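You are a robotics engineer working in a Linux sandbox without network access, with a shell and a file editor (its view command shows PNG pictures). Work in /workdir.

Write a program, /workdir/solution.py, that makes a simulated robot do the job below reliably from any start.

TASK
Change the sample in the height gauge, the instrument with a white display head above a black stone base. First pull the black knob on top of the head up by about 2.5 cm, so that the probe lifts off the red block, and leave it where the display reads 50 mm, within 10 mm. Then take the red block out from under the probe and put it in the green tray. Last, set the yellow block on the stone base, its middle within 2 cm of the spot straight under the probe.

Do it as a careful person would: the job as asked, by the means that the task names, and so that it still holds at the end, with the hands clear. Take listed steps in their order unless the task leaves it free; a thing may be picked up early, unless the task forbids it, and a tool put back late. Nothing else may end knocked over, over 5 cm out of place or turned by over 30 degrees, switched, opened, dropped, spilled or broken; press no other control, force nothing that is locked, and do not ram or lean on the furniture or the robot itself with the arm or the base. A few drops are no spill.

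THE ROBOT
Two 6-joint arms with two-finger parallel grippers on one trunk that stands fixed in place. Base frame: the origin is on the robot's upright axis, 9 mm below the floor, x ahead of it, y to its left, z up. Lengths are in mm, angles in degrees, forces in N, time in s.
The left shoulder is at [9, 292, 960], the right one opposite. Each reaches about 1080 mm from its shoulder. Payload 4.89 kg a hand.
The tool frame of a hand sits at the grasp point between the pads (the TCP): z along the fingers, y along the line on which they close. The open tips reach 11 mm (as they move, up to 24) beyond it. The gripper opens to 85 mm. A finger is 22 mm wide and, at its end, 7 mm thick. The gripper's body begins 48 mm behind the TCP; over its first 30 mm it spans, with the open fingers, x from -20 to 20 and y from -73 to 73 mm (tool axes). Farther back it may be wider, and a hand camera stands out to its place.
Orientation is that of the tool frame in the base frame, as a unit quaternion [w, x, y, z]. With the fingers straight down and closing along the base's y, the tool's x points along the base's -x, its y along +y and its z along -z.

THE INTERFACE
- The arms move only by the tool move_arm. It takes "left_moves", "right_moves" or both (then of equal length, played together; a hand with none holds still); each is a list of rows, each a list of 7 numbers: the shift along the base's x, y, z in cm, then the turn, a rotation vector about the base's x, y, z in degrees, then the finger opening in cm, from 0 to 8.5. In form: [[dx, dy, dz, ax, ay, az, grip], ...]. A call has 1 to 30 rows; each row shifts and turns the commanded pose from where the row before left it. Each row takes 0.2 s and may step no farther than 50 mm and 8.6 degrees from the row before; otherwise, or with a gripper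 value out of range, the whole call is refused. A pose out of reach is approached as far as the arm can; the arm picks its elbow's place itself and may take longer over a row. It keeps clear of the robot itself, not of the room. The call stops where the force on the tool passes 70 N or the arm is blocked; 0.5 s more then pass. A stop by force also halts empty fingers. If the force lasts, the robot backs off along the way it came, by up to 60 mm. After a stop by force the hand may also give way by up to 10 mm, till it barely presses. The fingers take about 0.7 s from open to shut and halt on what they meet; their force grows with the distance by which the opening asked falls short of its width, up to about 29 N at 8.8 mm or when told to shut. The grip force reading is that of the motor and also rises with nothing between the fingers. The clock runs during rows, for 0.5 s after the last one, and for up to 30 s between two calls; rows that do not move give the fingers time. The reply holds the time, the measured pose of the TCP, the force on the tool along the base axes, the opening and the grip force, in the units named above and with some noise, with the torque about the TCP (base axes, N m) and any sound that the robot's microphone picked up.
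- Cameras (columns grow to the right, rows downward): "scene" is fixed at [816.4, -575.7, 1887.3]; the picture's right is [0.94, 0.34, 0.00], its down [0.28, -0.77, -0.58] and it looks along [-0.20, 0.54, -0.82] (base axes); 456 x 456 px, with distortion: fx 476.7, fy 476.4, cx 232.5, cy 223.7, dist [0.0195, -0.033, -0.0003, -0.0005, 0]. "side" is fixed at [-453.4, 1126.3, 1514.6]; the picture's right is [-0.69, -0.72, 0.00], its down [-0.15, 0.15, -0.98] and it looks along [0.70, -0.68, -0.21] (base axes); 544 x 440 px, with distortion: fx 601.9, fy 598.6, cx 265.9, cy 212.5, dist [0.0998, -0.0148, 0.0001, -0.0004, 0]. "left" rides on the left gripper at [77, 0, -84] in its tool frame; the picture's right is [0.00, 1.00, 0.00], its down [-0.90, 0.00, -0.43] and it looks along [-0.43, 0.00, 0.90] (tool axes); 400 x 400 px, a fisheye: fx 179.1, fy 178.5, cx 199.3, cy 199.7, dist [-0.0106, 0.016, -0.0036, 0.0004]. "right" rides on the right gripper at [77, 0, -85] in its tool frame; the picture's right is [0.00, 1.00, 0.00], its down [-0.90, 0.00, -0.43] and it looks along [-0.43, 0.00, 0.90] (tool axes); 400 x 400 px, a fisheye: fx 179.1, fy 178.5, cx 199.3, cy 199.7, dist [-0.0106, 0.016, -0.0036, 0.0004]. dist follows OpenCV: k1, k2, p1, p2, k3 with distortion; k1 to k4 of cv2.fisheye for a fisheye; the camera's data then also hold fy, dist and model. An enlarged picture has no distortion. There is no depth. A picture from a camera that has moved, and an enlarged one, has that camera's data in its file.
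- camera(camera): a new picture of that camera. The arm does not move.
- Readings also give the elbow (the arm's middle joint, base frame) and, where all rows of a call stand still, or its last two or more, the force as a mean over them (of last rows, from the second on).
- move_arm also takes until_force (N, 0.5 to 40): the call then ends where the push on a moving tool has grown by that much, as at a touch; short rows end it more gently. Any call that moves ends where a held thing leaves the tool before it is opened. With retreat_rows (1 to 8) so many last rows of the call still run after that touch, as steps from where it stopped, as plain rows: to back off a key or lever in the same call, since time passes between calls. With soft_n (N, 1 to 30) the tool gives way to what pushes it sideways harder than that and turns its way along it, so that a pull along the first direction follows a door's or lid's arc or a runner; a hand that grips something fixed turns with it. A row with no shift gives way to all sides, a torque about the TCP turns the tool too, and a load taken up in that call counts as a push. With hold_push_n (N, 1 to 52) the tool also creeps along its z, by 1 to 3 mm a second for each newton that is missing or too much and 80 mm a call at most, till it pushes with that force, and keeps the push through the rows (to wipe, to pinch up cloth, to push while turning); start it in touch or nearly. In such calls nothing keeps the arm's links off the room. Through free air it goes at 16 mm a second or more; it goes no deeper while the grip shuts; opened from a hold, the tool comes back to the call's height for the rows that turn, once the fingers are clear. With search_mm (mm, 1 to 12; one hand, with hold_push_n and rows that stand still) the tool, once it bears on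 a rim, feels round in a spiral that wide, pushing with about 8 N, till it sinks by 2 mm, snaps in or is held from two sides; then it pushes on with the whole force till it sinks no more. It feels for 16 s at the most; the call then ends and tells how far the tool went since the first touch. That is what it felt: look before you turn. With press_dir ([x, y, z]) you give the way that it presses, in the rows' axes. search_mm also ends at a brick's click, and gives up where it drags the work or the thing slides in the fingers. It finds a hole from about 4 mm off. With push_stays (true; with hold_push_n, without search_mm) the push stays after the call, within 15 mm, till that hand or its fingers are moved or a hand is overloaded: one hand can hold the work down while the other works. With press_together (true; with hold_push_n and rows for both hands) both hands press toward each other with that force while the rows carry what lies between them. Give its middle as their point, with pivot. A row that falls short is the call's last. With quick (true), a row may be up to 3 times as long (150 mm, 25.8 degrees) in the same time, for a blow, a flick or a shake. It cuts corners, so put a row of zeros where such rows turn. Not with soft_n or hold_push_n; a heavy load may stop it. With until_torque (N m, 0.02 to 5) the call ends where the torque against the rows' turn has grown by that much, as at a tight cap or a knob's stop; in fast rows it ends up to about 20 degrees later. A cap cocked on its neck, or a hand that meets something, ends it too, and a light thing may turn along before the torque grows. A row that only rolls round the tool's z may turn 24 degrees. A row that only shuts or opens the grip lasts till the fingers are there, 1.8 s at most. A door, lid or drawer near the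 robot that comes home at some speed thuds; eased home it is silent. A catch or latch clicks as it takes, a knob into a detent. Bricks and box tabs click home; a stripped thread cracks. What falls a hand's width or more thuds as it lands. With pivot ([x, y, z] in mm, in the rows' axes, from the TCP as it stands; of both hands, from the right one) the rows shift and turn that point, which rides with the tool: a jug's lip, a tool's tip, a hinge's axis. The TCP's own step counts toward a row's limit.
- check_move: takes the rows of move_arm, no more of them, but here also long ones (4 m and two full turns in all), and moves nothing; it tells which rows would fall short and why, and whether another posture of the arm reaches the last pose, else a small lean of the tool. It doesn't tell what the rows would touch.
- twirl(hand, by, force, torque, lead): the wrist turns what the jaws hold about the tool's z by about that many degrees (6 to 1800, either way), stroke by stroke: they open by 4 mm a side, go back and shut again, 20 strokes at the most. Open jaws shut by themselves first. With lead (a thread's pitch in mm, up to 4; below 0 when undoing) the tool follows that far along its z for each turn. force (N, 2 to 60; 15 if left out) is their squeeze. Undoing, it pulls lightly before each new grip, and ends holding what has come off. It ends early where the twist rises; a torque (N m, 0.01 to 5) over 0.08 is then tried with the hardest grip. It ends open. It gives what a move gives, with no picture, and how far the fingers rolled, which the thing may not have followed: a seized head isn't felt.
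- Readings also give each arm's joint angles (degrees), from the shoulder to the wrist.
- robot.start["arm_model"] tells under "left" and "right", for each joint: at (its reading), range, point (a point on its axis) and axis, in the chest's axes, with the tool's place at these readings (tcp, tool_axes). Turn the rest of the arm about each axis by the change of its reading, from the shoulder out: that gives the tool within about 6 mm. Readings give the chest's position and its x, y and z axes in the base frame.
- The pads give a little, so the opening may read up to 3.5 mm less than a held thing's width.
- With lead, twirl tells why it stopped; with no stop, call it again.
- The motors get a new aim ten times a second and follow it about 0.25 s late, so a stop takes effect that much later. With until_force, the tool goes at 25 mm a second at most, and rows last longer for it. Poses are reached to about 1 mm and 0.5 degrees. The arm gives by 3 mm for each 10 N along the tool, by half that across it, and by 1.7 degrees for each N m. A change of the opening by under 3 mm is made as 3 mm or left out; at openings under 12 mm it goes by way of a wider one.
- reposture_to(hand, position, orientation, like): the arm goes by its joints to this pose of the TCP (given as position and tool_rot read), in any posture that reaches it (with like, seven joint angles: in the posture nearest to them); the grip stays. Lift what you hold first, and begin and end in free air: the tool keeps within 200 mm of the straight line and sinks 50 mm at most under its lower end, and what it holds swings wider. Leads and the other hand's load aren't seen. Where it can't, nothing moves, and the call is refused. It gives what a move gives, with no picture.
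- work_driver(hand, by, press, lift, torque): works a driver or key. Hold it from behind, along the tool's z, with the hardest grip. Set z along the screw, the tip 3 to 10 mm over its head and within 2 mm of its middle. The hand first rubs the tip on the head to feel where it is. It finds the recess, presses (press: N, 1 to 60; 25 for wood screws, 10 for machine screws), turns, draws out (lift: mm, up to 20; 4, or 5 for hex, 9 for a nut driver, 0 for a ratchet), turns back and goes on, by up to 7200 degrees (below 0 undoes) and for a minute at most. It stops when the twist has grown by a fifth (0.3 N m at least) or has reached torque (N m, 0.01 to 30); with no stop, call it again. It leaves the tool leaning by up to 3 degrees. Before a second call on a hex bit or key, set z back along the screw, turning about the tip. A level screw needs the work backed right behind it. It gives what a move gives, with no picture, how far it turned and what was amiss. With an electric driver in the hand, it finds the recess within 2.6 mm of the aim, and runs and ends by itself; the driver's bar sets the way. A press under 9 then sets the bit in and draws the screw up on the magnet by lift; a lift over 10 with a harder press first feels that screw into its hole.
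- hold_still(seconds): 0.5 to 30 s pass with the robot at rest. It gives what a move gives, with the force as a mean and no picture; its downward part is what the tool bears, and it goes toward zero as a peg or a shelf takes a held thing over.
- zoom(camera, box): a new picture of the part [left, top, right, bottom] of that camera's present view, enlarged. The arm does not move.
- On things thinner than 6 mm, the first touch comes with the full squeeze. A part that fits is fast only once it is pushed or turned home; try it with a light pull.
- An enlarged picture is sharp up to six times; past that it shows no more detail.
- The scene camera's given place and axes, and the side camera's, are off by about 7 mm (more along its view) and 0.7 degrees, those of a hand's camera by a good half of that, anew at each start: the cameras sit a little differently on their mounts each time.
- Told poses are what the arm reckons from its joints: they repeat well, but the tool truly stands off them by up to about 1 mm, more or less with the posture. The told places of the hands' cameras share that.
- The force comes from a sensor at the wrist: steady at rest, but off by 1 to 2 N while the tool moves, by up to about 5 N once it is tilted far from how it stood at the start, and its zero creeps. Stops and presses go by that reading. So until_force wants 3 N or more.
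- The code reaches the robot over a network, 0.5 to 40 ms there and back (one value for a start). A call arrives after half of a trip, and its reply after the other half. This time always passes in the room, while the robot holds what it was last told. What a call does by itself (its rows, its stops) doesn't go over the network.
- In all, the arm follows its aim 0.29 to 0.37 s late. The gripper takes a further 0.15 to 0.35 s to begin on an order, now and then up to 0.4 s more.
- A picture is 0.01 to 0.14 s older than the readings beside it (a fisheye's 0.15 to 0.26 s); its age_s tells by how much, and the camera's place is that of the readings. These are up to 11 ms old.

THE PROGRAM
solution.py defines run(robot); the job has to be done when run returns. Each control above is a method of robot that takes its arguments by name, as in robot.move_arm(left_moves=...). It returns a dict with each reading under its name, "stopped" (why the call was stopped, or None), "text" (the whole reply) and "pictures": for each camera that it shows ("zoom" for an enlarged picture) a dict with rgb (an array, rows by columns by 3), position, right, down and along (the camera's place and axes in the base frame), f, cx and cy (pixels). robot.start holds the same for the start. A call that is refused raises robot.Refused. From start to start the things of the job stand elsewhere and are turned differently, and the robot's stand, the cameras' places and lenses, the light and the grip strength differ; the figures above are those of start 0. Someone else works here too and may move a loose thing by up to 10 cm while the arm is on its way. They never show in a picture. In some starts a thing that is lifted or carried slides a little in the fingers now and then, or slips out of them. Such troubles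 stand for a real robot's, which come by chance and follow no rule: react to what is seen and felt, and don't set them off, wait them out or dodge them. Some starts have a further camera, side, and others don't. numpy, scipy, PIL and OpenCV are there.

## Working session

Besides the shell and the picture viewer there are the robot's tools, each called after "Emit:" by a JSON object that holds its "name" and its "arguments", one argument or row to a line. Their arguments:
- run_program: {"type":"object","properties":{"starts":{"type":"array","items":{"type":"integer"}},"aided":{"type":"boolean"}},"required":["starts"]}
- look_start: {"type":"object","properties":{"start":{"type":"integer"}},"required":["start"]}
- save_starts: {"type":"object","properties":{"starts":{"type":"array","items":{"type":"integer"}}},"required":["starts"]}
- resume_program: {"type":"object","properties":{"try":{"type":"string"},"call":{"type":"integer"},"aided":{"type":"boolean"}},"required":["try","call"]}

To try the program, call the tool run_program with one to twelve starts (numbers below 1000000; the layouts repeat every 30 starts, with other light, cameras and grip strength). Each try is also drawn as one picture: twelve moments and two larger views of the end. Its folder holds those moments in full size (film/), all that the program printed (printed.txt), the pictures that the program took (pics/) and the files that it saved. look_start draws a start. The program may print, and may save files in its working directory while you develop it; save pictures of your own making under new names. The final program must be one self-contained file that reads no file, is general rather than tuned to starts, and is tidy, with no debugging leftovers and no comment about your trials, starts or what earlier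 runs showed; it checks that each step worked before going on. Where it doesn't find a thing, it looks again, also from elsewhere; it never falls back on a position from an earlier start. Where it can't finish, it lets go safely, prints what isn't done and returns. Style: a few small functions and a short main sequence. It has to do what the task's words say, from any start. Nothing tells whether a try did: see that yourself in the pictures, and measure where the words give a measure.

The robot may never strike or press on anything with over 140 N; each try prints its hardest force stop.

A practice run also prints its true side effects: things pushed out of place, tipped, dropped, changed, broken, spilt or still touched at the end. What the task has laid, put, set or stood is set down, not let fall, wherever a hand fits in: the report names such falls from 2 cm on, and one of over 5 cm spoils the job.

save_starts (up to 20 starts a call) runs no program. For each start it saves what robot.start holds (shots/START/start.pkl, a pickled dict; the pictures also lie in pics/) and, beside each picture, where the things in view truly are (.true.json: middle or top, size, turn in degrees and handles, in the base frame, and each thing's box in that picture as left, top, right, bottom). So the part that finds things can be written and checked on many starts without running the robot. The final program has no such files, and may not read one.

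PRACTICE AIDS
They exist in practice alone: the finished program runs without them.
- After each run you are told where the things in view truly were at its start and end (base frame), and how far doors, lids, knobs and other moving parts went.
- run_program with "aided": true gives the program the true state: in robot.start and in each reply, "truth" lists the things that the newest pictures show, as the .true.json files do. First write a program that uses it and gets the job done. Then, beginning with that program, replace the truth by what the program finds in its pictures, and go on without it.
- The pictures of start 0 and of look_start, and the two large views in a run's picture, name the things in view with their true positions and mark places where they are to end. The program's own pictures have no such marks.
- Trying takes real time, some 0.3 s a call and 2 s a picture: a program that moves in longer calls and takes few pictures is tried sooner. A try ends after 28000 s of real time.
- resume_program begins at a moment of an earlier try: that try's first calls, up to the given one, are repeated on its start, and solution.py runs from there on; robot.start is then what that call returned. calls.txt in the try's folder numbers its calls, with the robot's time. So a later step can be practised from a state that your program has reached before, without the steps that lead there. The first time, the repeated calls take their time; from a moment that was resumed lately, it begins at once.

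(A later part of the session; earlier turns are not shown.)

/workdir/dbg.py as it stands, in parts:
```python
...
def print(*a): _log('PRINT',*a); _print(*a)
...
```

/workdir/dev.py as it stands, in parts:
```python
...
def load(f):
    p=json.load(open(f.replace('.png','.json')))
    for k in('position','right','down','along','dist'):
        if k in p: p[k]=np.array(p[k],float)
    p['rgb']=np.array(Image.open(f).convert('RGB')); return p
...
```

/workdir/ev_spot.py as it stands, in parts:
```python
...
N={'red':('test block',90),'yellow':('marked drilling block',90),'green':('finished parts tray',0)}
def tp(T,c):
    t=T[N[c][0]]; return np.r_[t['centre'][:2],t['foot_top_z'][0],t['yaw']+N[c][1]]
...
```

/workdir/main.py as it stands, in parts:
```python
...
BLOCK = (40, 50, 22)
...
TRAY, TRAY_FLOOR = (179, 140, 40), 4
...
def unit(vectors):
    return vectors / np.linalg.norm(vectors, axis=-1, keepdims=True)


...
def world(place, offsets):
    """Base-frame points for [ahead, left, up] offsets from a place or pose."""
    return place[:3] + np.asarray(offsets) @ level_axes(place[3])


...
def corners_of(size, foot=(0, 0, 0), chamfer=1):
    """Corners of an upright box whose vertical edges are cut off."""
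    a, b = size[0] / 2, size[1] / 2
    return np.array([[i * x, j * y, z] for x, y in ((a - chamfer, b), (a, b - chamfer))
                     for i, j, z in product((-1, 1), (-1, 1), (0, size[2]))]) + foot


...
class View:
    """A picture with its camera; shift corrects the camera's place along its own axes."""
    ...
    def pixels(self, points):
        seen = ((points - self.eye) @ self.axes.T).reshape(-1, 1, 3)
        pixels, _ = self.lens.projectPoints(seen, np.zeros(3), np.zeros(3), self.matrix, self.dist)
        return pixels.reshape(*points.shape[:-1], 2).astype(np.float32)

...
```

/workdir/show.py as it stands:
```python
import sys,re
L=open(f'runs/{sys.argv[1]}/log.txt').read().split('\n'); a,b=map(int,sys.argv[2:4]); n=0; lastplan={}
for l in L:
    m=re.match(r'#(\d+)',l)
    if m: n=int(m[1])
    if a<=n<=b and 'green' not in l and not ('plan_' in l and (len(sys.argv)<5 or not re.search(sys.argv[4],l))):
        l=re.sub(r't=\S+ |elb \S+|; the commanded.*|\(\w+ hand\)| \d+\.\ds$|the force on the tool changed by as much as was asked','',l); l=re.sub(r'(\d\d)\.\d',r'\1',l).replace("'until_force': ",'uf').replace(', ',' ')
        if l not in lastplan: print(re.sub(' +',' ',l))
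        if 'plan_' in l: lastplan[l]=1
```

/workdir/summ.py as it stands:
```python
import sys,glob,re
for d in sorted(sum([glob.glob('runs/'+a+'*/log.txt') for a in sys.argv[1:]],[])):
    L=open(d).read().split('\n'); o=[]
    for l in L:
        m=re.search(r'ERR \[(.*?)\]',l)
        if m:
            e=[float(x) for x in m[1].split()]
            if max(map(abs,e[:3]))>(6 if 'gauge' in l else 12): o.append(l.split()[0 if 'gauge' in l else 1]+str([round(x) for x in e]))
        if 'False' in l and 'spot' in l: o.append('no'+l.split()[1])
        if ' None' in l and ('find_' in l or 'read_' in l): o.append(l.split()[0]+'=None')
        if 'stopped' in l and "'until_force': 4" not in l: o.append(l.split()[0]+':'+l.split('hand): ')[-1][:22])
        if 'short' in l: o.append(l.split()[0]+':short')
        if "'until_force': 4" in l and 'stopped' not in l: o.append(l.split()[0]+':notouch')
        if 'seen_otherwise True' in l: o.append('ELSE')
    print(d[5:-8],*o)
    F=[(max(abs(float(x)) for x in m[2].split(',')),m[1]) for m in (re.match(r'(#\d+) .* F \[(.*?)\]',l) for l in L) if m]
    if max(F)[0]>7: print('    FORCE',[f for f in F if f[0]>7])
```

Emit:
{"name": "run_program", "arguments": {
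  "starts": [100,101,102,103,104,105,106,107,108,109,110,111],
  "aided": true
}}

```text
start 100: the program ran to its end; ended at 173 s after 117 calls; force stops 0; side effects: none; picture: runs/037_start100/film.png
truly, at the start (base frame, mm): height gauge probe middle [855.0, 163.0, 1067.0], slid to 46.4 (shut 0.0, open 70.0); test block middle [855.0, 163.0, 900.0], turned -87.0 degrees; finished parts tray middle [920.0, -198.0, 874.0], turned -22.0 degrees; marked drilling block middle [779.0, -41.0, 865.0], turned 135.0 degrees; height gauge anvil top [855.0, 163.0, 889.0], turned -87.0 degrees
truly, at the end (base frame, mm): height gauge probe middle [855.0, 163.0, 1092.0], slid to 21.5 (shut 0.0, open 70.0); test block middle [928.0, -179.0, 869.0], turned -15.0 degrees; finished parts tray middle [920.0, -198.0, 874.0], turned -22.0 degrees; marked drilling block middle [855.0, 161.0, 900.0], turned 93.0 degrees; height gauge anvil top [855.0, 163.0, 889.0], turned -87.0 degrees
truly, parts that move: height gauge probe slides from 0 (shut) to 70 (open) mm: 46.4 at the start, 21.4 to 47.1 on the way, 21.5 at the end; height gauge zero button slides from 0 (shut) to 3 (open) mm: -0 at the start, -0 to -0 on the way, -0 at the end; bend tester lever turns from 0 (shut) to 70 (open) degrees: -0 at the start, -0 to -0 on the way, -0 at the end; bend tester zero button slides from 0 (shut) to 3 (open) mm: -0 at the start, -0 to -0 on the way, -0 at the end; test bars drawer slides from 0 (shut) to 340 (open) mm: 0 at the start, 0 to 0 on the way, 0 at the end; bend tester ram slides from 0 (shut) to 50 (open) mm: -0 at the start, -0 to -0 on the way, -0 at the end; bench vice jaw slides from 0 (shut) to 45 (open) mm: 0 at the start, 0 to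 0 on the way, 0 at the end; nozzles drawer slides from 0 (shut) to 340 (open) mm: 0 at the start, 0 to 0 on the way, 0 at the end
The sample is changed.

start 101: the program ran to its end; ended at 248 s after 156 calls; force stops 0; side effects: none; picture: runs/037_start101/film.png
truly, at the start (base frame, mm): height gauge probe middle [647.0, 604.0, 1067.0], slid to 46.4 (shut 0.0, open 70.0); test block middle [647.0, 604.0, 899.0], turned -52.0 degrees; finished parts tray middle [1024.0, 411.0, 873.0], turned 178.0 degrees; marked drilling block middle [570.0, 512.0, 864.0], turned -103.0 degrees; height gauge anvil top [647.0, 604.0, 888.0], turned -52.0 degrees; height gauge zero button middle [626.0, 587.0, 1049.0], slid to -0.0 (shut 0.0, open 3.0)
truly, at the end (base frame, mm): height gauge probe middle [647.0, 604.0, 1092.0], slid to 21.8 (shut 0.0, open 70.0); test block middle [1029.0, 428.0, 868.0], turned -59.0 degrees; finished parts tray middle [1024.0, 411.0, 873.0], turned 178.0 degrees; marked drilling block middle [649.0, 604.0, 899.0], turned -51.0 degrees; height gauge anvil top [647.0, 604.0, 888.0], turned -52.0 degrees; height gauge zero button middle [626.0, 587.0, 1049.0], slid to -0.0 (shut 0.0, open 3.0)
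truly, parts that move: height gauge probe slides from 0 (shut) to 70 (open) mm: 46.4 at the start, 21.6 to 46.5 on the way, 21.8 at the end; height gauge zero button slides from 0 (shut) to 3 (open) mm: -0 at the start, -0 to -0 on the way, -0 at the end; test bars drawer slides from 0 (shut) to 340 (open) mm: 0 at the start, 0 to 0 on the way, 0 at the end; bench vice jaw slides from 0 (shut) to 45 (open) mm: 0 at the start, 0 to 0 on the way, 0 at the end; bend tester lever turns from 0 (shut) to 70 (open) degrees: -0 at the start, -0 to -0 on the way, -0 at the end; bend tester ram slides from 0 (shut) to 50 (open) mm: -0 at the start, -0 to -0 on the way, -0 at the end; bench vice handle turns from 0 (shut) to 360 (open) degrees: 0 at the start, 0 to 0 on the way, 0 at the end; nozzles drawer slides from 0 (shut) to 340 (open) mm: 0 at the start, 0 to 0 on the way, 0 at the end
Trying again: the red block wasn't between the fingers
The sample is changed.

start 102: the program ran to its end; ended at 281 s after 170 calls; force stops 0; side effects: none; picture: runs/037_start102/film.png
truly, at the start (base frame, mm): height gauge probe middle [846.0, 102.0, 1060.0], slid to 46.4 (shut 0.0, open 70.0); test block middle [846.0, 102.0, 892.0], turned -85.0 degrees; finished parts tray middle [937.0, -227.0, 866.0], turned 128.0 degrees; marked drilling block middle [721.0, -115.0, 857.0], turned 155.0 degrees; height gauge anvil top [846.0, 102.0, 881.0], turned -85.0 degrees
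truly, at the end (base frame, mm): height gauge probe middle [846.0, 102.0, 1085.0], slid to 20.9 (shut 0.0, open 70.0); test block middle [939.0, -224.0, 861.0], turned -47.0 degrees; finished parts tray middle [937.0, -227.0, 866.0], turned 128.0 degrees; marked drilling block middle [842.0, 102.0, 892.0], turned -174.0 degrees; height gauge anvil top [846.0, 102.0, 881.0], turned -85.0 degrees
truly, parts that move: height gauge probe slides from 0 (shut) to 70 (open) mm: 46.4 at the start, 20.7 to 46.5 on the way, 20.9 at the end; bend tester lever turns from 0 (shut) to 70 (open) degrees: -0 at the start, -0 to -0 on the way, -0 at the end; test bars drawer slides from 0 (shut) to 340 (open) mm: 0 at the start, 0 to 0 on the way, 0 at the end; bend tester zero button slides from 0 (shut) to 3 (open) mm: -0 at the start, -0 to -0 on the way, -0 at the end; bend tester ram slides from 0 (shut) to 50 (open) mm: -0 at the start, -0 to -0 on the way, -0 at the end; height gauge zero button slides from 0 (shut) to 3 (open) mm: -0 at the start, -0 to -0 on the way, -0 at the end; bench vice jaw slides from 0 (shut) to 45 (open) mm: 0 at the start, 0 to 0 on the way, 0 at the end; bench vice handle turns from 0 (shut) to 360 (open) degrees: 0 at the start, 0 to 0 on the way, 0 at the end
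Trying again: the red block wasn't between the fingers
Trying again: the block slipped out of the fingers
The sample is changed.

start 103: the program ran to its end; ended at 188 s after 117 calls; force stops 0; side effects: none; picture: runs/037_start103/film.png
truly, at the start (base frame, mm): height gauge probe middle [737.0, 290.0, 1068.0], slid to 46.4 (shut 0.0, open 70.0); test block middle [737.0, 290.0, 901.0], turned -86.0 degrees; finished parts tray middle [857.0, 82.0, 875.0], turned 16.0 degrees; marked drilling block middle [596.0, 184.0, 866.0], turned 70.0 degrees; height gauge anvil top [737.0, 290.0, 890.0], turned -86.0 degrees
truly, at the end (base frame, mm): height gauge probe middle [737.0, 290.0, 1094.0], slid to 20.3 (shut 0.0, open 70.0); test block middle [852.0, 102.0, 870.0], turned 3.0 degrees; finished parts tray middle [857.0, 82.0, 875.0], turned 16.0 degrees; marked drilling block middle [738.0, 289.0, 901.0], turned 95.0 degrees; height gauge anvil top [737.0, 290.0, 890.0], turned -86.0 degrees
truly, parts that move: height gauge probe slides from 0 (shut) to 70 (open) mm: 46.4 at the start, 20.2 to 46.6 on the way, 20.3 at the end; height gauge zero button slides from 0 (shut) to 3 (open) mm: -0 at the start, -0 to -0 on the way, -0 at the end; bench vice jaw slides from 0 (shut) to 45 (open) mm: 0 at the start, 0 to 0 on the way, 0 at the end; bench vice handle turns from 0 (shut) to 360 (open) degrees: 0 at the start, 0 to 0 on the way, 0 at the end; test bars drawer slides from 0 (shut) to 340 (open) mm: 0 at the start, 0 to 0 on the way, 0 at the end; nozzles drawer slides from 0 (shut) to 340 (open) mm: 0 at the start, 0 to 0 on the way, 0 at the end
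The sample is changed.

start 104: the program ran to its end; ended at 362 s after 307 calls; force stops 0; side effects: none; picture: runs/037_start104/film.png
truly, at the start (base frame, mm): height gauge probe middle [593.0, -621.0, 1063.0], slid to 46.4 (shut 0.0, open 70.0); test block middle [593.0, -621.0, 895.0], turned -134.0 degrees; finished parts tray middle [545.0, -1019.0, 869.0], turned 89.0 degrees; marked drilling block middle [463.0, -691.0, 860.0], turned 48.0 degrees; height gauge anvil top [593.0, -621.0, 884.0], turned -134.0 degrees
truly, at the end (base frame, mm): height gauge probe middle [593.0, -621.0, 1089.0], slid to 20.3 (shut 0.0, open 70.0); test block middle [552.0, -1017.0, 864.0], turned -95.0 degrees; finished parts tray middle [545.0, -1019.0, 869.0], turned 89.0 degrees; marked drilling block middle [495.0, -756.0, 860.0], turned 46.0 degrees; height gauge anvil top [593.0, -621.0, 884.0], turned -134.0 degrees
truly, parts that move: height gauge probe slides from 0 (shut) to 70 (open) mm: 46.4 at the start, 20.2 to 46.4 on the way, 20.3 at the end; height gauge zero button slides from 0 (shut) to 3 (open) mm: -0 at the start, -0 to -0 on the way, -0 at the end; bend tester lever turns from 0 (shut) to 70 (open) degrees: -0 at the start, -0 to -0 on the way, -0 at the end; test bars drawer slides from 0 (shut) to 340 (open) mm: 0 at the start, 0 to 0 on the way, 0 at the end; bend tester zero button slides from 0 (shut) to 3 (open) mm: -0 at the start, -0 to -0 on the way, -0 at the end; bend tester ram slides from 0 (shut) to 50 (open) mm: -0 at the start, -0 to -0 on the way, -0 at the end; bench vice jaw slides from 0 (shut) to 45 (open) mm: 0 at the start, 0 to 0 on the way, 0 at the end; nozzles drawer slides from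 0 (shut) to 340 (open) mm: 0 at the start, 0 to 0 on the way, 0 at the end
Trying again: the red block wasn't between the fingers
Trying again: the yellow block doesn't lie as it seemed to
Trying again: the yellow block doesn't lie as it seemed to
Trying again: the yellow block doesn't lie as it seemed to
Trying again: the yellow block doesn't lie as it seemed to
Trying again: the yellow block doesn't lie as it seemed to
Trying again: the yellow block doesn't lie as it seemed to
Trying again: the yellow block doesn't lie as it seemed to
Trying again: the yellow block doesn't lie as it seemed to
Trying again: the yellow block doesn't lie as it seemed to
Trying again: the yellow block doesn't lie as it seemed to
Trying again: the yellow block doesn't lie as it seemed to
Trying again: the yellow block doesn't lie as it seemed to
Trying again: the yellow block doesn't lie as it seemed to
Trying again: the yellow block doesn't lie as it seemed to
Trying again: the yellow block doesn't lie as it seemed to
Trying again: the yellow block doesn't lie as it seemed to
Trying again: the yellow block doesn't lie as it seemed to
Not done: setting the yellow block under the probe (it didn't come right after many attempts)

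start 105: the program ran to its end; ended at 174 s after 117 calls; force stops 0; side effects: none; picture: runs/037_start105/film.png
truly, at the start (base frame, mm): height gauge probe middle [809.0, -16.0, 1064.0], slid to 46.4 (shut 0.0, open 70.0); test block middle [809.0, -16.0, 896.0], turned -94.0 degrees; finished parts tray middle [1003.0, -428.0, 870.0], turned -152.0 degrees; marked drilling block middle [673.0, -216.0, 861.0], turned 172.0 degrees; height gauge anvil top [809.0, -16.0, 885.0], turned -94.0 degrees
truly, at the end (base frame, mm): height gauge probe middle [809.0, -16.0, 1090.0], slid to 20.4 (shut 0.0, open 70.0); test block middle [1012.0, -445.0, 865.0], turned -152.0 degrees; finished parts tray middle [1003.0, -428.0, 870.0], turned -152.0 degrees; marked drilling block middle [810.0, -18.0, 896.0], turned 176.0 degrees; height gauge anvil top [809.0, -16.0, 885.0], turned -94.0 degrees
truly, parts that move: height gauge probe slides from 0 (shut) to 70 (open) mm: 46.4 at the start, 20.3 to 46.5 on the way, 20.4 at the end; bend tester lever turns from 0 (shut) to 70 (open) degrees: -0 at the start, -0 to -0 on the way, -0 at the end; test bars drawer slides from 0 (shut) to 340 (open) mm: 0 at the start, 0 to 0 on the way, 0 at the end; bend tester zero button slides from 0 (shut) to 3 (open) mm: -0 at the start, -0 to -0 on the way, -0 at the end; height gauge zero button slides from 0 (shut) to 3 (open) mm: -0 at the start, -0 to -0 on the way, -0 at the end; bend tester ram slides from 0 (shut) to 50 (open) mm: -0 at the start, -0 to -0 on the way, -0 at the end; bench vice jaw slides from 0 (shut) to 45 (open) mm: 0 at the start, 0 to 0 on the way, 0 at the end; nozzles drawer slides from 0 (shut) to 340 (open) mm: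 0 at the start, 0 to 0 on the way, 0 at the end
The sample is changed.

start 106: the program ran to its end; ended at 174 s after 121 calls; force stops 0; side effects: none; picture: runs/037_start106/film.png
truly, at the start (base frame, mm): height gauge probe middle [906.0, -84.0, 1066.0], slid to 46.4 (shut 0.0, open 70.0); test block middle [906.0, -84.0, 898.0], turned -97.0 degrees; finished parts tray middle [998.0, -333.0, 872.0], turned 54.0 degrees; marked drilling block middle [763.0, -303.0, 863.0], turned 96.0 degrees; height gauge anvil top [906.0, -84.0, 887.0], turned -97.0 degrees
truly, at the end (base frame, mm): height gauge probe middle [906.0, -84.0, 1091.0], slid to 20.9 (shut 0.0, open 70.0); test block middle [1015.0, -344.0, 867.0], turned -130.0 degrees; finished parts tray middle [998.0, -333.0, 872.0], turned 54.0 degrees; marked drilling block middle [905.0, -83.0, 898.0], turned 83.0 degrees; height gauge anvil top [906.0, -84.0, 887.0], turned -97.0 degrees
truly, parts that move: height gauge probe slides from 0 (shut) to 70 (open) mm: 46.4 at the start, 20.9 to 46.4 on the way, 20.9 at the end; height gauge zero button slides from 0 (shut) to 3 (open) mm: -0 at the start, -0 to -0 on the way, -0 at the end; test bars drawer slides from 0 (shut) to 340 (open) mm: 0 at the start, 0 to 0 on the way, 0 at the end; bend tester lever turns from 0 (shut) to 70 (open) degrees: -0 at the start, -0 to -0 on the way, -0 at the end; bench vice jaw slides from 0 (shut) to 45 (open) mm: 0 at the start, 0 to 0 on the way, 0 at the end; nozzles drawer slides from 0 (shut) to 340 (open) mm: 0 at the start, 0 to 0 on the way, 0 at the end; bench vice handle turns from 0 (shut) to 360 (open) degrees: 0 at the start, 0 to 0 on the way, 0 at the end
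The sample is changed.

start 107: the program ran to its end; ended at 194 s after 131 calls; force stops 0; side effects: none; picture: runs/037_start107/film.png
truly, at the start (base frame, mm): height gauge probe middle [912.0, 213.0, 1072.0], slid to 46.4 (shut 0.0, open 70.0); test block middle [912.0, 213.0, 904.0], turned -89.0 degrees; finished parts tray middle [986.0, -101.0, 878.0], turned 167.0 degrees; marked drilling block middle [822.0, 2.0, 869.0], turned -151.0 degrees; height gauge anvil top [912.0, 213.0, 893.0], turned -89.0 degrees
truly, at the end (base frame, mm): height gauge probe middle [912.0, 213.0, 1097.0], slid to 20.9 (shut 0.0, open 70.0); test block middle [966.0, -96.0, 873.0], turned -105.0 degrees; finished parts tray middle [986.0, -101.0, 878.0], turned 167.0 degrees; marked drilling block middle [910.0, 212.0, 904.0], turned -88.0 degrees; height gauge anvil top [912.0, 213.0, 893.0], turned -89.0 degrees
truly, parts that move: height gauge probe slides from 0 (shut) to 70 (open) mm: 46.4 at the start, 20.8 to 46.5 on the way, 20.9 at the end; height gauge zero button slides from 0 (shut) to 3 (open) mm: -0 at the start, -0 to -0 on the way, -0 at the end; test bars drawer slides from 0 (shut) to 340 (open) mm: 0 at the start, 0 to 0 on the way, 0 at the end; bench vice jaw slides from 0 (shut) to 45 (open) mm: 0 at the start, 0 to 0 on the way, 0 at the end; bench vice handle turns from 0 (shut) to 360 (open) degrees: 0 at the start, 0 to 0 on the way, 0 at the end; nozzles drawer slides from 0 (shut) to 340 (open) mm: 0 at the start, 0 to 0 on the way, 0 at the end
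Trying again: the yellow block doesn't lie as it seemed to
The sample is changed.

start 108: the program ran to its end; ended at 182 s after 127 calls; force stops 0; side effects: none; picture: runs/037_start108/film.png
truly, at the start (base frame, mm): height gauge probe middle [815.0, 98.0, 1072.0], slid to 46.4 (shut 0.0, open 70.0); test block middle [815.0, 98.0, 904.0], turned -85.0 degrees; finished parts tray middle [902.0, -125.0, 878.0], turned 121.0 degrees; marked drilling block middle [656.0, -15.0, 869.0], turned 29.0 degrees; height gauge anvil top [815.0, 98.0, 893.0], turned -85.0 degrees
truly, at the end (base frame, mm): height gauge probe middle [815.0, 98.0, 1097.0], slid to 20.7 (shut 0.0, open 70.0); test block middle [906.0, -124.0, 873.0], turned -56.0 degrees; finished parts tray middle [902.0, -125.0, 878.0], turned 121.0 degrees; marked drilling block middle [815.0, 98.0, 904.0], turned 5.0 degrees; height gauge anvil top [815.0, 98.0, 893.0], turned -85.0 degrees
truly, parts that move: height gauge probe slides from 0 (shut) to 70 (open) mm: 46.4 at the start, 20.6 to 46.4 on the way, 20.7 at the end; height gauge zero button slides from 0 (shut) to 3 (open) mm: -0 at the start, -0 to -0 on the way, -0 at the end; test bars drawer slides from 0 (shut) to 340 (open) mm: 0 at the start, 0 to 0 on the way, 0 at the end; bend tester lever turns from 0 (shut) to 70 (open) degrees: -0 at the start, -0 to -0 on the way, -0 at the end; bench vice jaw slides from 0 (shut) to 45 (open) mm: 0 at the start, 0 to 0 on the way, 0 at the end; nozzles drawer slides from 0 (shut) to 340 (open) mm: 0 at the start, 0 to 0 on the way, 0 at the end; bench vice handle turns from 0 (shut) to 360 (open) degrees: 0 at the start, 0 to 0 on the way, 0 at the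 end
Trying again: the red block doesn't lie as it seemed to
The sample is changed.

start 109: the program ran to its end; ended at 180 s after 119 calls; force stops 0; side effects: none; picture: runs/037_start109/film.png
truly, at the start (base frame, mm): height gauge probe middle [800.0, 81.0, 1056.0], slid to 46.4 (shut 0.0, open 70.0); test block middle [800.0, 81.0, 888.0], turned -94.0 degrees; finished parts tray middle [1076.0, -101.0, 862.0], turned 104.0 degrees; marked drilling block middle [691.0, -104.0, 853.0], turned 95.0 degrees; height gauge anvil top [800.0, 81.0, 877.0], turned -94.0 degrees
truly, at the end (base frame, mm): height gauge probe middle [800.0, 81.0, 1081.0], slid to 21.1 (shut 0.0, open 70.0); test block middle [1078.0, -101.0, 857.0], turned -73.0 degrees; finished parts tray middle [1076.0, -101.0, 862.0], turned 104.0 degrees; marked drilling block middle [803.0, 81.0, 888.0], turned 88.0 degrees; height gauge anvil top [800.0, 81.0, 877.0], turned -94.0 degrees
truly, parts that move: height gauge probe slides from 0 (shut) to 70 (open) mm: 46.4 at the start, 21 to 46.5 on the way, 21.1 at the end; height gauge zero button slides from 0 (shut) to 3 (open) mm: -0 at the start, -0 to -0 on the way, -0 at the end; test bars drawer slides from 0 (shut) to 340 (open) mm: 0 at the start, 0 to 0 on the way, 0 at the end; bend tester lever turns from 0 (shut) to 70 (open) degrees: -0 at the start, -0 to -0 on the way, -0 at the end; bench vice jaw slides from 0 (shut) to 45 (open) mm: 0 at the start, 0 to 0 on the way, 0 at the end; bench vice handle turns from 0 (shut) to 360 (open) degrees: 0 at the start, 0 to 0 on the way, 0 at the end; nozzles drawer slides from 0 (shut) to 340 (open) mm: 0 at the start, 0 to 0 on the way, 0 at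 the end
The sample is changed.

start 110: the program ran to its end; ended at 187 s after 128 calls; force stops 0; side effects: none; picture: runs/037_start110/film.png
truly, at the start (base frame, mm): height gauge probe middle [500.0, 764.0, 1071.0], slid to 46.4 (shut 0.0, open 70.0); test block middle [500.0, 764.0, 903.0], turned -44.0 degrees; finished parts tray middle [796.0, 671.0, 877.0], turned 172.0 degrees; marked drilling block middle [444.0, 588.0, 868.0], turned -167.0 degrees; height gauge anvil top [500.0, 764.0, 892.0], turned -44.0 degrees
truly, at the end (base frame, mm): height gauge probe middle [500.0, 764.0, 1097.0], slid to 20.8 (shut 0.0, open 70.0); test block middle [799.0, 691.0, 872.0], turned -10.0 degrees; finished parts tray middle [796.0, 671.0, 877.0], turned 172.0 degrees; marked drilling block middle [500.0, 764.0, 903.0], turned 136.0 degrees; height gauge anvil top [500.0, 764.0, 892.0], turned -44.0 degrees
truly, parts that move: height gauge probe slides from 0 (shut) to 70 (open) mm: 46.4 at the start, 20.7 to 46.4 on the way, 20.8 at the end; height gauge zero button slides from 0 (shut) to 3 (open) mm: -0 at the start, -0 to -0 on the way, -0 at the end; test bars drawer slides from 0 (shut) to 340 (open) mm: 0 at the start, 0 to 0 on the way, 0 at the end; bend tester lever turns from 0 (shut) to 70 (open) degrees: -0 at the start, -0 to -0 on the way, -0 at the end; bench vice jaw slides from 0 (shut) to 45 (open) mm: 0 at the start, 0 to 0 on the way, 0 at the end; nozzles drawer slides from 0 (shut) to 340 (open) mm: 0 at the start, 0 to 0 on the way, 0 at the end; bench vice handle turns from 0 (shut) to 360 (open) degrees: 0 at the start, 0 to 0 on the way, 0 at the end
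Trying again: the yellow block doesn't lie as it seemed to
The sample is changed.

start 111: the program ran to its end; ended at 232 s after 155 calls; force stops 0; side effects: none; picture: runs/037_start111/film.png
truly, at the start (base frame, mm): height gauge probe middle [467.0, 611.0, 1064.0], slid to 46.4 (shut 0.0, open 70.0); test block middle [467.0, 611.0, 896.0], turned -43.0 degrees; finished parts tray middle [915.0, 426.0, 870.0], turned -146.0 degrees; marked drilling block middle [609.0, 391.0, 861.0], turned 122.0 degrees; height gauge anvil top [467.0, 611.0, 885.0], turned -43.0 degrees; height gauge zero button middle [448.0, 591.0, 1046.0], slid to -0.0 (shut 0.0, open 3.0)
truly, at the end (base frame, mm): height gauge probe middle [467.0, 611.0, 1090.0], slid to 20.3 (shut 0.0, open 70.0); test block middle [931.0, 466.0, 865.0], turned 0.0 degrees; finished parts tray middle [915.0, 426.0, 870.0], turned -146.0 degrees; marked drilling block middle [467.0, 611.0, 896.0], turned 152.0 degrees; height gauge anvil top [467.0, 611.0, 885.0], turned -43.0 degrees; height gauge zero button middle [448.0, 591.0, 1046.0], slid to -0.0 (shut 0.0, open 3.0)
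truly, parts that move: height gauge probe slides from 0 (shut) to 70 (open) mm: 46.4 at the start, 20.2 to 46.5 on the way, 20.3 at the end; height gauge zero button slides from 0 (shut) to 3 (open) mm: -0 at the start, -0 to -0 on the way, -0 at the end; test bars drawer slides from 0 (shut) to 340 (open) mm: 0 at the start, 0 to 0 on the way, 0 at the end; bench vice jaw slides from 0 (shut) to 45 (open) mm: 0 at the start, 0 to 0 on the way, 0 at the end; nozzles drawer slides from 0 (shut) to 340 (open) mm: 0 at the start, 0 to 0 on the way, 0 at the end; bench vice handle turns from 0 (shut) to 360 (open) degrees: 0 at the start, 0 to 0 on the way, 0 at the end
Trying again: the block slipped out of the fingers
Trying again: the block slipped out of the fingers
The sample is changed.
```

```bash
cd /workdir && python3 summ.py 037 | sed 's/ nogreen//g' | cut -c1-250; python3 show.py 037_start104 0 400 "plan_grasp" | awk '/~ mark/{n=45} n>0{print; n--}' | grep -v "camera " | head -50; for s in 101 102 104; do python3 show.py 037_start$s 0 400 | grep -B9 "wasn't between" | grep -v camera; done
```

```text
037_start100
037_start101 ELSE green[-1, -13, 1, -10] #82:the force on the tool  noyellow yellow[9, -17, 1, -4]
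037_start102 #66:the force on the tool  #85:the held thing left th #106:notouch #107:notouch
037_start103
037_start104 find_vice=None noyellow yellow[-6, 20, 0, 2] ELSE noyellow yellow[-6, 20, 0, 3] noyellow yellow[-6, 20, 0, 3] noyellow yellow[-6, 20, 0, 2] ELSE noyellow yellow[-6, 19, 0, 1] noyellow yellow[-6, 19, 0, 1] ELSE noyellow yellow[-6, 20, 0, 
037_start105 noyellow noyellow
037_start106 noyellow yellow[3, 16, 0, -2]
037_start107 ELSE noyellow
037_start108 ELSE noyellow
037_start109 noyellow noyellow
037_start110 noyellow yellow[-4, -15, 0, 2] ELSE noyellow yellow[-3, -17, 0, 2]
037_start111 green[-16, 15, 2, 0] green[1, 13, 2, -8] green[1, 13, 2, -8] noyellow yellow[-22, 12, 2, 0] green[22, 8, 2, -7] green[22, 8, 2, -7] #105:the held thing left th #121:the held thing left th red[17, -7, 2, 15]
 ~ mark [495 -756 860] 46 [849 871]
 seen_otherwise True
PRINT Trying again: the yellow block doesn't lie as it seemed to
 spot yellow False
 spot yellow True [ 488 -736 849 -42] (40 50 22) ERR [-6.5 19 0.3 1.2]
 plan_grasp right -0.8 [ 481 -729 876 -42 46. ]
#130 right 4r [503 -750 980] F [0.2 -0.6 2.2] o 72 
 spot yellow False
 spot yellow True [ 488 -736 849 -43] (40 50 22) ERR [-6.2 19 0.3 0.9]
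 plan_grasp right -0.8 [ 481 -730. 876 -43 46. ]
#134 right 7r [503 -750 979] F [-0.1 -0.7 1.8] o 72 
#135 right 3r [449 -700 917] F [0.5 -0.8 2.2] o 72 
 seen_otherwise True
PRINT Trying again: the yellow block doesn't lie as it seemed to
 spot yellow False
 spot yellow True [ 488 -736 849 -42] (40 50 22) ERR [-6.5 19 0.3 1.2]
#141 right 3r [503 -750 979] F [0.2 -0.9 1.9] o 72 
 spot yellow False
 spot yellow True [ 488 -736 849 -42] (40 50 22) ERR [-6.5 19 0.3 1.4]
#145 right 7r [503 -750 979] F [0.2 -1.1 2.0] o 72 
#146 right 2r [475 -725 948] F [0.5 -1.4 2.0] o 72 
#147 right 2r [449 -700 917] F [0.5 -0.8 1.8] o 72 
 seen_otherwise True
PRINT Trying again: the yellow block doesn't lie as it seemed to
 spot yellow False
 spot yellow True [ 488 -736 849 -43. ] (40 50 22) ERR [-6.5 19 0.3 1. ]
 plan_grasp right -0.8 [ 481 -729 876 -43. 46. ]
#153 right 3r [503 -750 979] F [0.5 -0.3 1.6] o 72 
 spot yellow False
 spot yellow True [ 488 -736 849 -42] (40 50 22) ERR [-6.5 19 0.3 1.5]
#64 left 5r [605 569 957] F [4.2 -1.7 0.1] o 72 
 seen_otherwise False
#67 left 3r {uf6} [639 596 915] F [3.4 -1.5 -0.7] o 72 
 ~ test [664 658 899] -56 [888 910]
 seen_otherwise True
#70 left 7r [638 596 915] F [3.5 -1.5 -0.7] o 72 
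#71 left 3r {uf10} [599 565 964] F [4.0 -1.1 -0.5] o 72 
PRINT Trying again: the red block wasn't between the fingers
#63 right 4r [788 96 950] F [-1.8 -0.1 1.0] o 72 
 seen_otherwise False
#66 right 3r {uf6} [822 99 921] F [-0.6 0.3 2.9] o 72 stopped in row 3 : 
 ~ test [825 139 892] -83 [881 903]
#67 right 7r [821 99 920] F [-0.2 0.1 4.2] o 72 
 ~ test [824 139 892] -83 [881 903]
#68 right 3r {uf10} [770 95 967] F [-1.5 -0.2 0.1] o 72 
 ~ test [821 139 892] -83 [881 903]
PRINT Trying again: the red block wasn't between the fingers
#62 right 3r [553 -511 1032] F [-0.1 -0.9 2.0] o 71 
#63 right 4r [553 -582 954] F [0.1 -0.5 2.5] o 71 
 seen_otherwise False
#66 right 3r {uf6} [584 -612 910] F [0.3 -1.0 2.5] o 71 
 seen_otherwise True
#69 right 7r [584 -612 910] F [0.2 -1.0 2.4] o 71 
#70 right 3r {uf10} [549 -576 959] F [0.3 -1.0 1.9] o 71 
PRINT Trying again: the red block wasn't between the fingers
```

```bash
cd /workdir && python3 - <<'EOF'
import pickle,cv2,numpy as np
P={p['n']:p for p in pickle.load(open('runs/037_start104/views.pkl','rb'))}
ims=[cv2.resize(np.uint8(P[n]['pic']['rgb'])[...,::-1],(500,500)) for n in(68,132,137)]
cv2.imwrite('/tmp/o.png',np.hstack(ims))
EOF
ls ev_*.py; python3 show.py 037_start104 68 80 | head -20
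```

```text
ev_bench.py
ev_cal.py
ev_dig.py
ev_free.py
ev_g2.py
ev_gauge.py
ev_low.py
ev_spot.py
ev_tray.py
#68 camera right
 seen_otherwise True
#69 right 7r [584 -612 910] F [0.2 -1.0 2.4] o 71 
#70 right 3r {uf10} [549 -576 959] F [0.3 -1.0 1.9] o 71 
PRINT Trying again: the red block wasn't between the fingers
#72 camera right
 spot red True [ 589 -617 884 -44. ] (40 50 22) ERR [-3.7 3.5 0.3 -0. ]
#73 right 5r [530 -561 1113] F [0.3 -0.9 1.7] o 71 
#75 camera right
 spot red True [ 591 -619 884 -44] (40 50 22) ERR [-1.2 1.3 0.3 -0.9]
#76 right 7r [531 -561 1113] F [0.3 -0.9 1.9] o 71 
#77 right 5r [550 -578 948] F [0.2 -0.7 2.7] o 71 
#79 camera right
 seen_otherwise False
#80 right 3r {uf6} [584 -612 911] F [0.1 -0.8 2.5] o 71 
```

View /tmp/o.png

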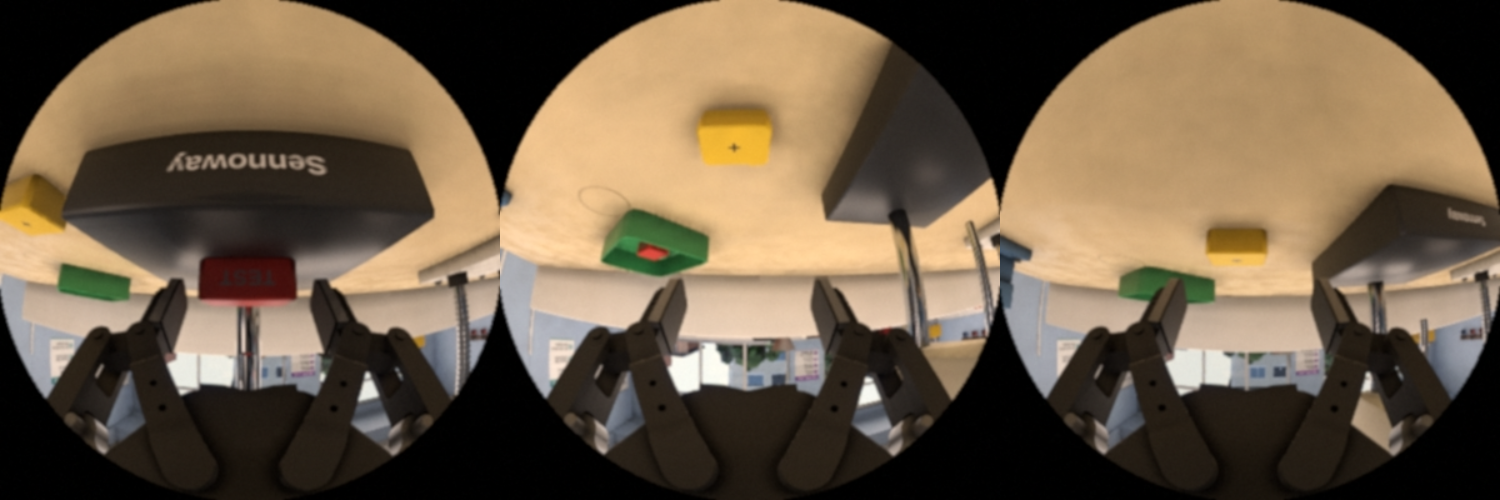

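```bash
cd /workdir && cat ev_spot.py; cat ev_low.py | head -40; python3 - <<'EOF'
import pickle,cv2,numpy as np,glob
from main import *
np.set_printoptions(precision=2,suppress=True,linewidth=200)
for f in sorted(glob.glob('runs/037*/views.pkl')+glob.glob('runs/024*/views.pkl')):
    for p in pickle.load(open(f,'rb')):
        if p['kind']!='camera' or p['cam']=='scene' or p['pose'] is None or p['gauge'] is None or 'marked drilling block' not in p['T']: continue
        t=p['T']['marked drilling block']; c=np.array(t['centre'])
        if np.linalg.norm(p['pose'][:2]-c[:2])<90 and 100<p['pose'][2]-c[2]<230 and not p['held']:
            v=View(p['pic'],p['shift']); pl=np.r_[c,p['pose'][3]]
            pts=world(pl,[(8,10,11),(-20,0,0),(-60,0,-11)]); px=v.pixels(pts).round().astype(int).clip(0,399)
            if np.hypot(*(px[0]-200))>150: continue
            col=np.dstack(v.channels)[px[:,1],px[:,0]]; r,g,b=col.T
            print(f[9:-10],p['n'],col.round().astype(int).tolist(),(np.minimum(r,g)-b-abs(r-g)/2)/(col.max(1)+10),(np.minimum(r,g)-b)/(g+10)); break
EOF
```

```text
import pickle,sys,glob
from multiprocessing import Pool
from main import *
cv2.setNumThreads(1)
np.set_printoptions(precision=0,suppress=True,linewidth=250)
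N={'red':('test block',90),'yellow':('marked drilling block',90),'green':('finished parts tray',0)}
def tp(T,c):
    t=T[N[c][0]]; return np.r_[t['centre'][:2],t['foot_top_z'][0],t['yaw']+N[c][1]]
def one(d):
    P=pickle.load(open(d,'rb')); out=[]; last=None
    for p in P:
        if p['kind']=='zoom' or p['gauge'] is None or p['held']: continue
        if last is not None and np.allclose(last,p['pic']['position'],atol=2): continue
        last=p['pic']['position']
        b=Bench.__new__(Bench); a=p['T']['height gauge anvil']; b.gauge=np.r_[a['top'],a['yaw']+90]
        v=View(p['pic'],p['shift'])
        for c in N:
            b.things={'green':Thing(tp(p['T'],'green'),TRAY)}
            if b.spot(c,v):
                t=tp(p['T'],c); q=b.things[c]; ray=t[:3]-v.eye
                out.append((d[5:-10],p['n'],p['cam'],c,round(distance(q.place,t)),round(abs(wrap(q.place[3]-t[3],180))),q.size[2],round(np.linalg.norm(ray)),round(np.degrees(np.arcsin(-unit(ray)[2])))))
    return out
if __name__=='__main__':
    R=sum(Pool(2).map(one,sorted(sum([glob.glob('runs/'+a+'*/views.pkl') for a in sys.argv[1:]],[]))),[])
    pickle.dump(R,open('/tmp/spots.pkl','wb')); print(len(R))
    for r in R:
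        if r[4]>(45 if r[2]=='scene' else 20) or (r[3]!='green' and r[6]!=22): print(*r)
import pickle,sys,glob,time
from main import *
from multiprocessing import Pool
np.set_printoptions(precision=0,suppress=True,linewidth=250)
N={'red':'test block','yellow':'marked drilling block'}
class O: pass
def one(d):
    out=[]
    for p in pickle.load(open(d,'rb')):
        if p['kind']=='zoom' or p['cam']=='scene' or p['pose'] is None or p['held']: continue
        for c in N:
            if c in p['things'] and distance(p['things'][c][0],p['pose'])<95:
                b=O(); b.arm=O(); v=View(p['pic'],p['shift']); b.arm.look=lambda:v; n=Thing(*p['things'][c]); b.things={c:n}
                t=p['T'][N[c]]; tp=np.r_[t['centre'][:2],t['foot_top_z'][0]]; h=np.ptp(t['foot_top_z'])
                t0=time.process_time(); r=seen_otherwise(b,c); t0=time.process_time()-t0
                ms=[min([fit([(corners_of(s,chamfer=4),o)],n.place+(0,0,0,k))[0] for o in coloured(v,c) if o.extents.mean()>.07 for k in(0,90)],default=99) for s in STANCES]
                want=abs(h-n.size[2])>5 or distance(tp,n.place)>16
                out.append((r or want or ms[0]>1.3 or min(ms[1:])<ms[0]+.2,f"{d[5:-10]} #{p['n']} {c} want {want} got {r} off {distance(tp,n.place):.0f} h {h:.0f} -> {b.things[c].size[2]} err {distance(tp,b.things[c].place):.0f} "+' '.join(f'{m:.1f}' for m in ms)+f' {t0:.1f}s'))
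    return out
R=sum(Pool(2).map(one,sorted(sum([glob.glob('runs/'+a+'*/views.pkl') for a in sys.argv[1:]],[]))),[])
print(len(R)); print('\n'.join(s for f,s in R if f))
start33 87 [[210, 174, 63], [173, 141, 39], [77, 79, 77]] [ 0.42  0.47 -0.02] [ 0.6   0.67 -0.01]
start34 87 [[254, 224, 67], [181, 144, 45], [244, 223, 176]] [0.54 0.42 0.14] [0.67 0.64 0.2 ]
start38 101 [[198, 176, 60], [162, 141, 41], [179, 172, 138]] [0.5  0.52 0.16] [0.62 0.66 0.19]
start39 115 [[208, 179, 57], [118, 97, 34], [180, 168, 140]] [0.5  0.41 0.11] [0.65 0.59 0.16]
start40 85 [[217, 186, 54], [130, 106, 33], [188, 172, 135]] [0.52 0.44 0.15] [0.68 0.63 0.21]
start41 68 [[180, 156, 49], [181, 156, 48], [1, 1, 0]] [0.5  0.51 0.02] [0.65 0.65 0.03]
start42 114 [[187, 156, 42], [117, 93, 26], [144, 128, 96]] [0.5  0.43 0.16] [0.69 0.65 0.24]
start43 88 [[194, 168, 55], [143, 119, 38], [100, 110, 112]] [ 0.49  0.45 -0.14] [ 0.64  0.63 -0.1 ]
start44 86 [[196, 169, 47], [190, 164, 50], [181, 168, 135]] [0.52 0.5  0.14] [0.68 0.66 0.19]
start45 110 [[197, 166, 59], [164, 135, 40], [161, 144, 114]] [0.44 0.46 0.13] [0.61 0.65 0.2 ]
start46 100 [[168, 148, 40], [172, 151, 42], [150, 141, 108]] [0.55 0.55 0.19] [0.68 0.68 0.22]
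start47 85 [[213, 184, 56], [98, 80, 32], [183, 170, 132]] [0.51 0.37 0.17] [0.66 0.54 0.22]
start100 88 [[200, 164, 48], [123, 94, 27], [176, 154, 119]] [0.47 0.39 0.12] [0.67 0.64 0.21]
start101 73 [[255, 217, 63], [255, 213, 59], [1, 1, 0]] [0.51 0.5  0.06] [0.68 0.69 0.07]
start102 142 [[197, 160, 46], [153, 119, 28], [123, 128, 123]] [ 0.46  0.45 -0.01] [0.67 0.71 0.  ]
start103 89 [[209, 187, 60], [148, 129, 40], [109, 125, 129]] [ 0.53  0.5  -0.21] [ 0.64  0.64 -0.15]
start104 103 [[226, 171, 43], [219, 165, 43], [212, 171, 122]] [0.42 0.42 0.13] [0.7  0.7  0.27]
start105 90 [[194, 169, 55], [140, 119, 34], [140, 132, 101]] [0.5  0.49 0.18] [0.64 0.66 0.22]
start106 88 [[222, 193, 89], [123, 97, 33], [190, 173, 143]] [0.38 0.39 0.11] [0.51 0.6  0.16]
start107 87 [[177, 152, 52], [141, 116, 33], [154, 141, 106]] [0.47 0.47 0.18] [0.62 0.66 0.23]
start108 99 [[229, 186, 59], [166, 128, 33], [166, 145, 102]] [0.44 0.43 0.18] [0.65 0.69 0.28]
start109 91 [[220, 189, 80], [114, 92, 27], [108, 119, 124]] [ 0.41  0.44 -0.15] [ 0.55  0.64 -0.12]
start110 90 [[217, 182, 51], [118, 93, 25], [185, 166, 126]] [0.5  0.42 0.16] [0.68 0.66 0.23]
start111 90 [[212, 178, 61], [136, 109, 35], [194, 176, 145]] [0.45 0.41 0.11] [0.62 0.62 0.17]
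```

```bash
cd /workdir && cat > ev_col.py <<'EOF'
import pickle,sys,glob
from multiprocessing import Pool
from main import *
from ev_spot import N,tp
np.set_printoptions(precision=2,suppress=True,linewidth=250)
def S(v,c):
    r,g,b=v.channels
    return {"red": r - np.maximum(g, b) - abs(g - b),"yellow": np.minimum(r, g) - b - abs(r - g) / 2,"green": g - np.maximum(r, b)}[c]/(np.max([r,g,b],0)+10)
def one(d):
    out={}
    for p in pickle.load(open(d,'rb')):
        if p['kind']=='zoom' or p['held']: continue
        v=View(p['pic'],p['shift'])
        for c in N:
            if N[c][0] not in p['T']: continue
            t=tp(p['T'],c); ray=t[:3]-v.eye
            if unit(ray)[2]>-.45 or unit(ray)@v.axes[2]<.65 or (p['cam']!='scene' and np.linalg.norm(ray)>450): continue
            m=np.zeros(v.rgb.shape[:2],np.uint8); cv2.fillConvexPoly(m,cv2.convexHull(v.pixels(world(t,corners_of(TRAY if c=='green' else BLOCK)))).astype(np.int32),1)
            n=m.sum()
            if n<20: continue
            m=cv2.dilate(m,np.ones((21,21),np.uint8))
            out.setdefault((c,p['cam']=='scene'),[]).append(np.sort(S(v,c)[m>0])[-int(n/6)])
    return d[9:-10],out
if __name__=='__main__':
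    R=Pool(2).map(one,sorted(sum([glob.glob('runs/'+a+'*/views.pkl') for a in sys.argv[1:]],[])))
    for k in sorted(R[0][1]):
        x=sorted((round(float(np.median(o[k])),2),d) for d,o in R if k in o); print(k,x[:6],'...',x[len(x)//2],x[-1])
EOF
python3 ev_col.py 022 024 037 01
```

```text
('green', False) [(0.34, 'start14'), (0.34, 'start15'), (0.34, 'start15'), (0.34, 'start15'), (0.35, 'start111'), (0.35, 'start12')] ... (0.39, 'start4') (0.45, 'start104')
('green', True) [(0.31, 'start15'), (0.31, 'start15'), (0.31, 'start15'), (0.31, 'start15'), (0.31, 'start15'), (0.31, 'start15')] ... (0.37, 'start53') (0.44, 'start9')
('red', False) [(0.58, 'start47'), (0.59, 'start20'), (0.6, 'start12'), (0.6, 'start20'), (0.6, 'start35'), (0.61, 'start103')] ... (0.63, 'start4') (0.68, 'start36')
('red', True) [(0.33, 'start32'), (0.34, 'start20'), (0.36, 'start18'), (0.38, 'start15'), (0.42, 'start18'), (0.49, 'start48')] ... (0.66, 'start15') (0.68, 'start46')
('yellow', False) [(0.4, 'start104'), (0.43, 'start31'), (0.44, 'start108'), (0.44, 'start18'), (0.44, 'start18'), (0.44, 'start45')] ... (0.48, 'start39') (0.55, 'start101')
('yellow', True) [(0.3, 'start15'), (0.44, 'start4'), (0.45, 'start4'), (0.46, 'start102'), (0.46, 'start111'), (0.46, 'start12')] ... (0.5, 'start13') (0.56, 'start5')
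```

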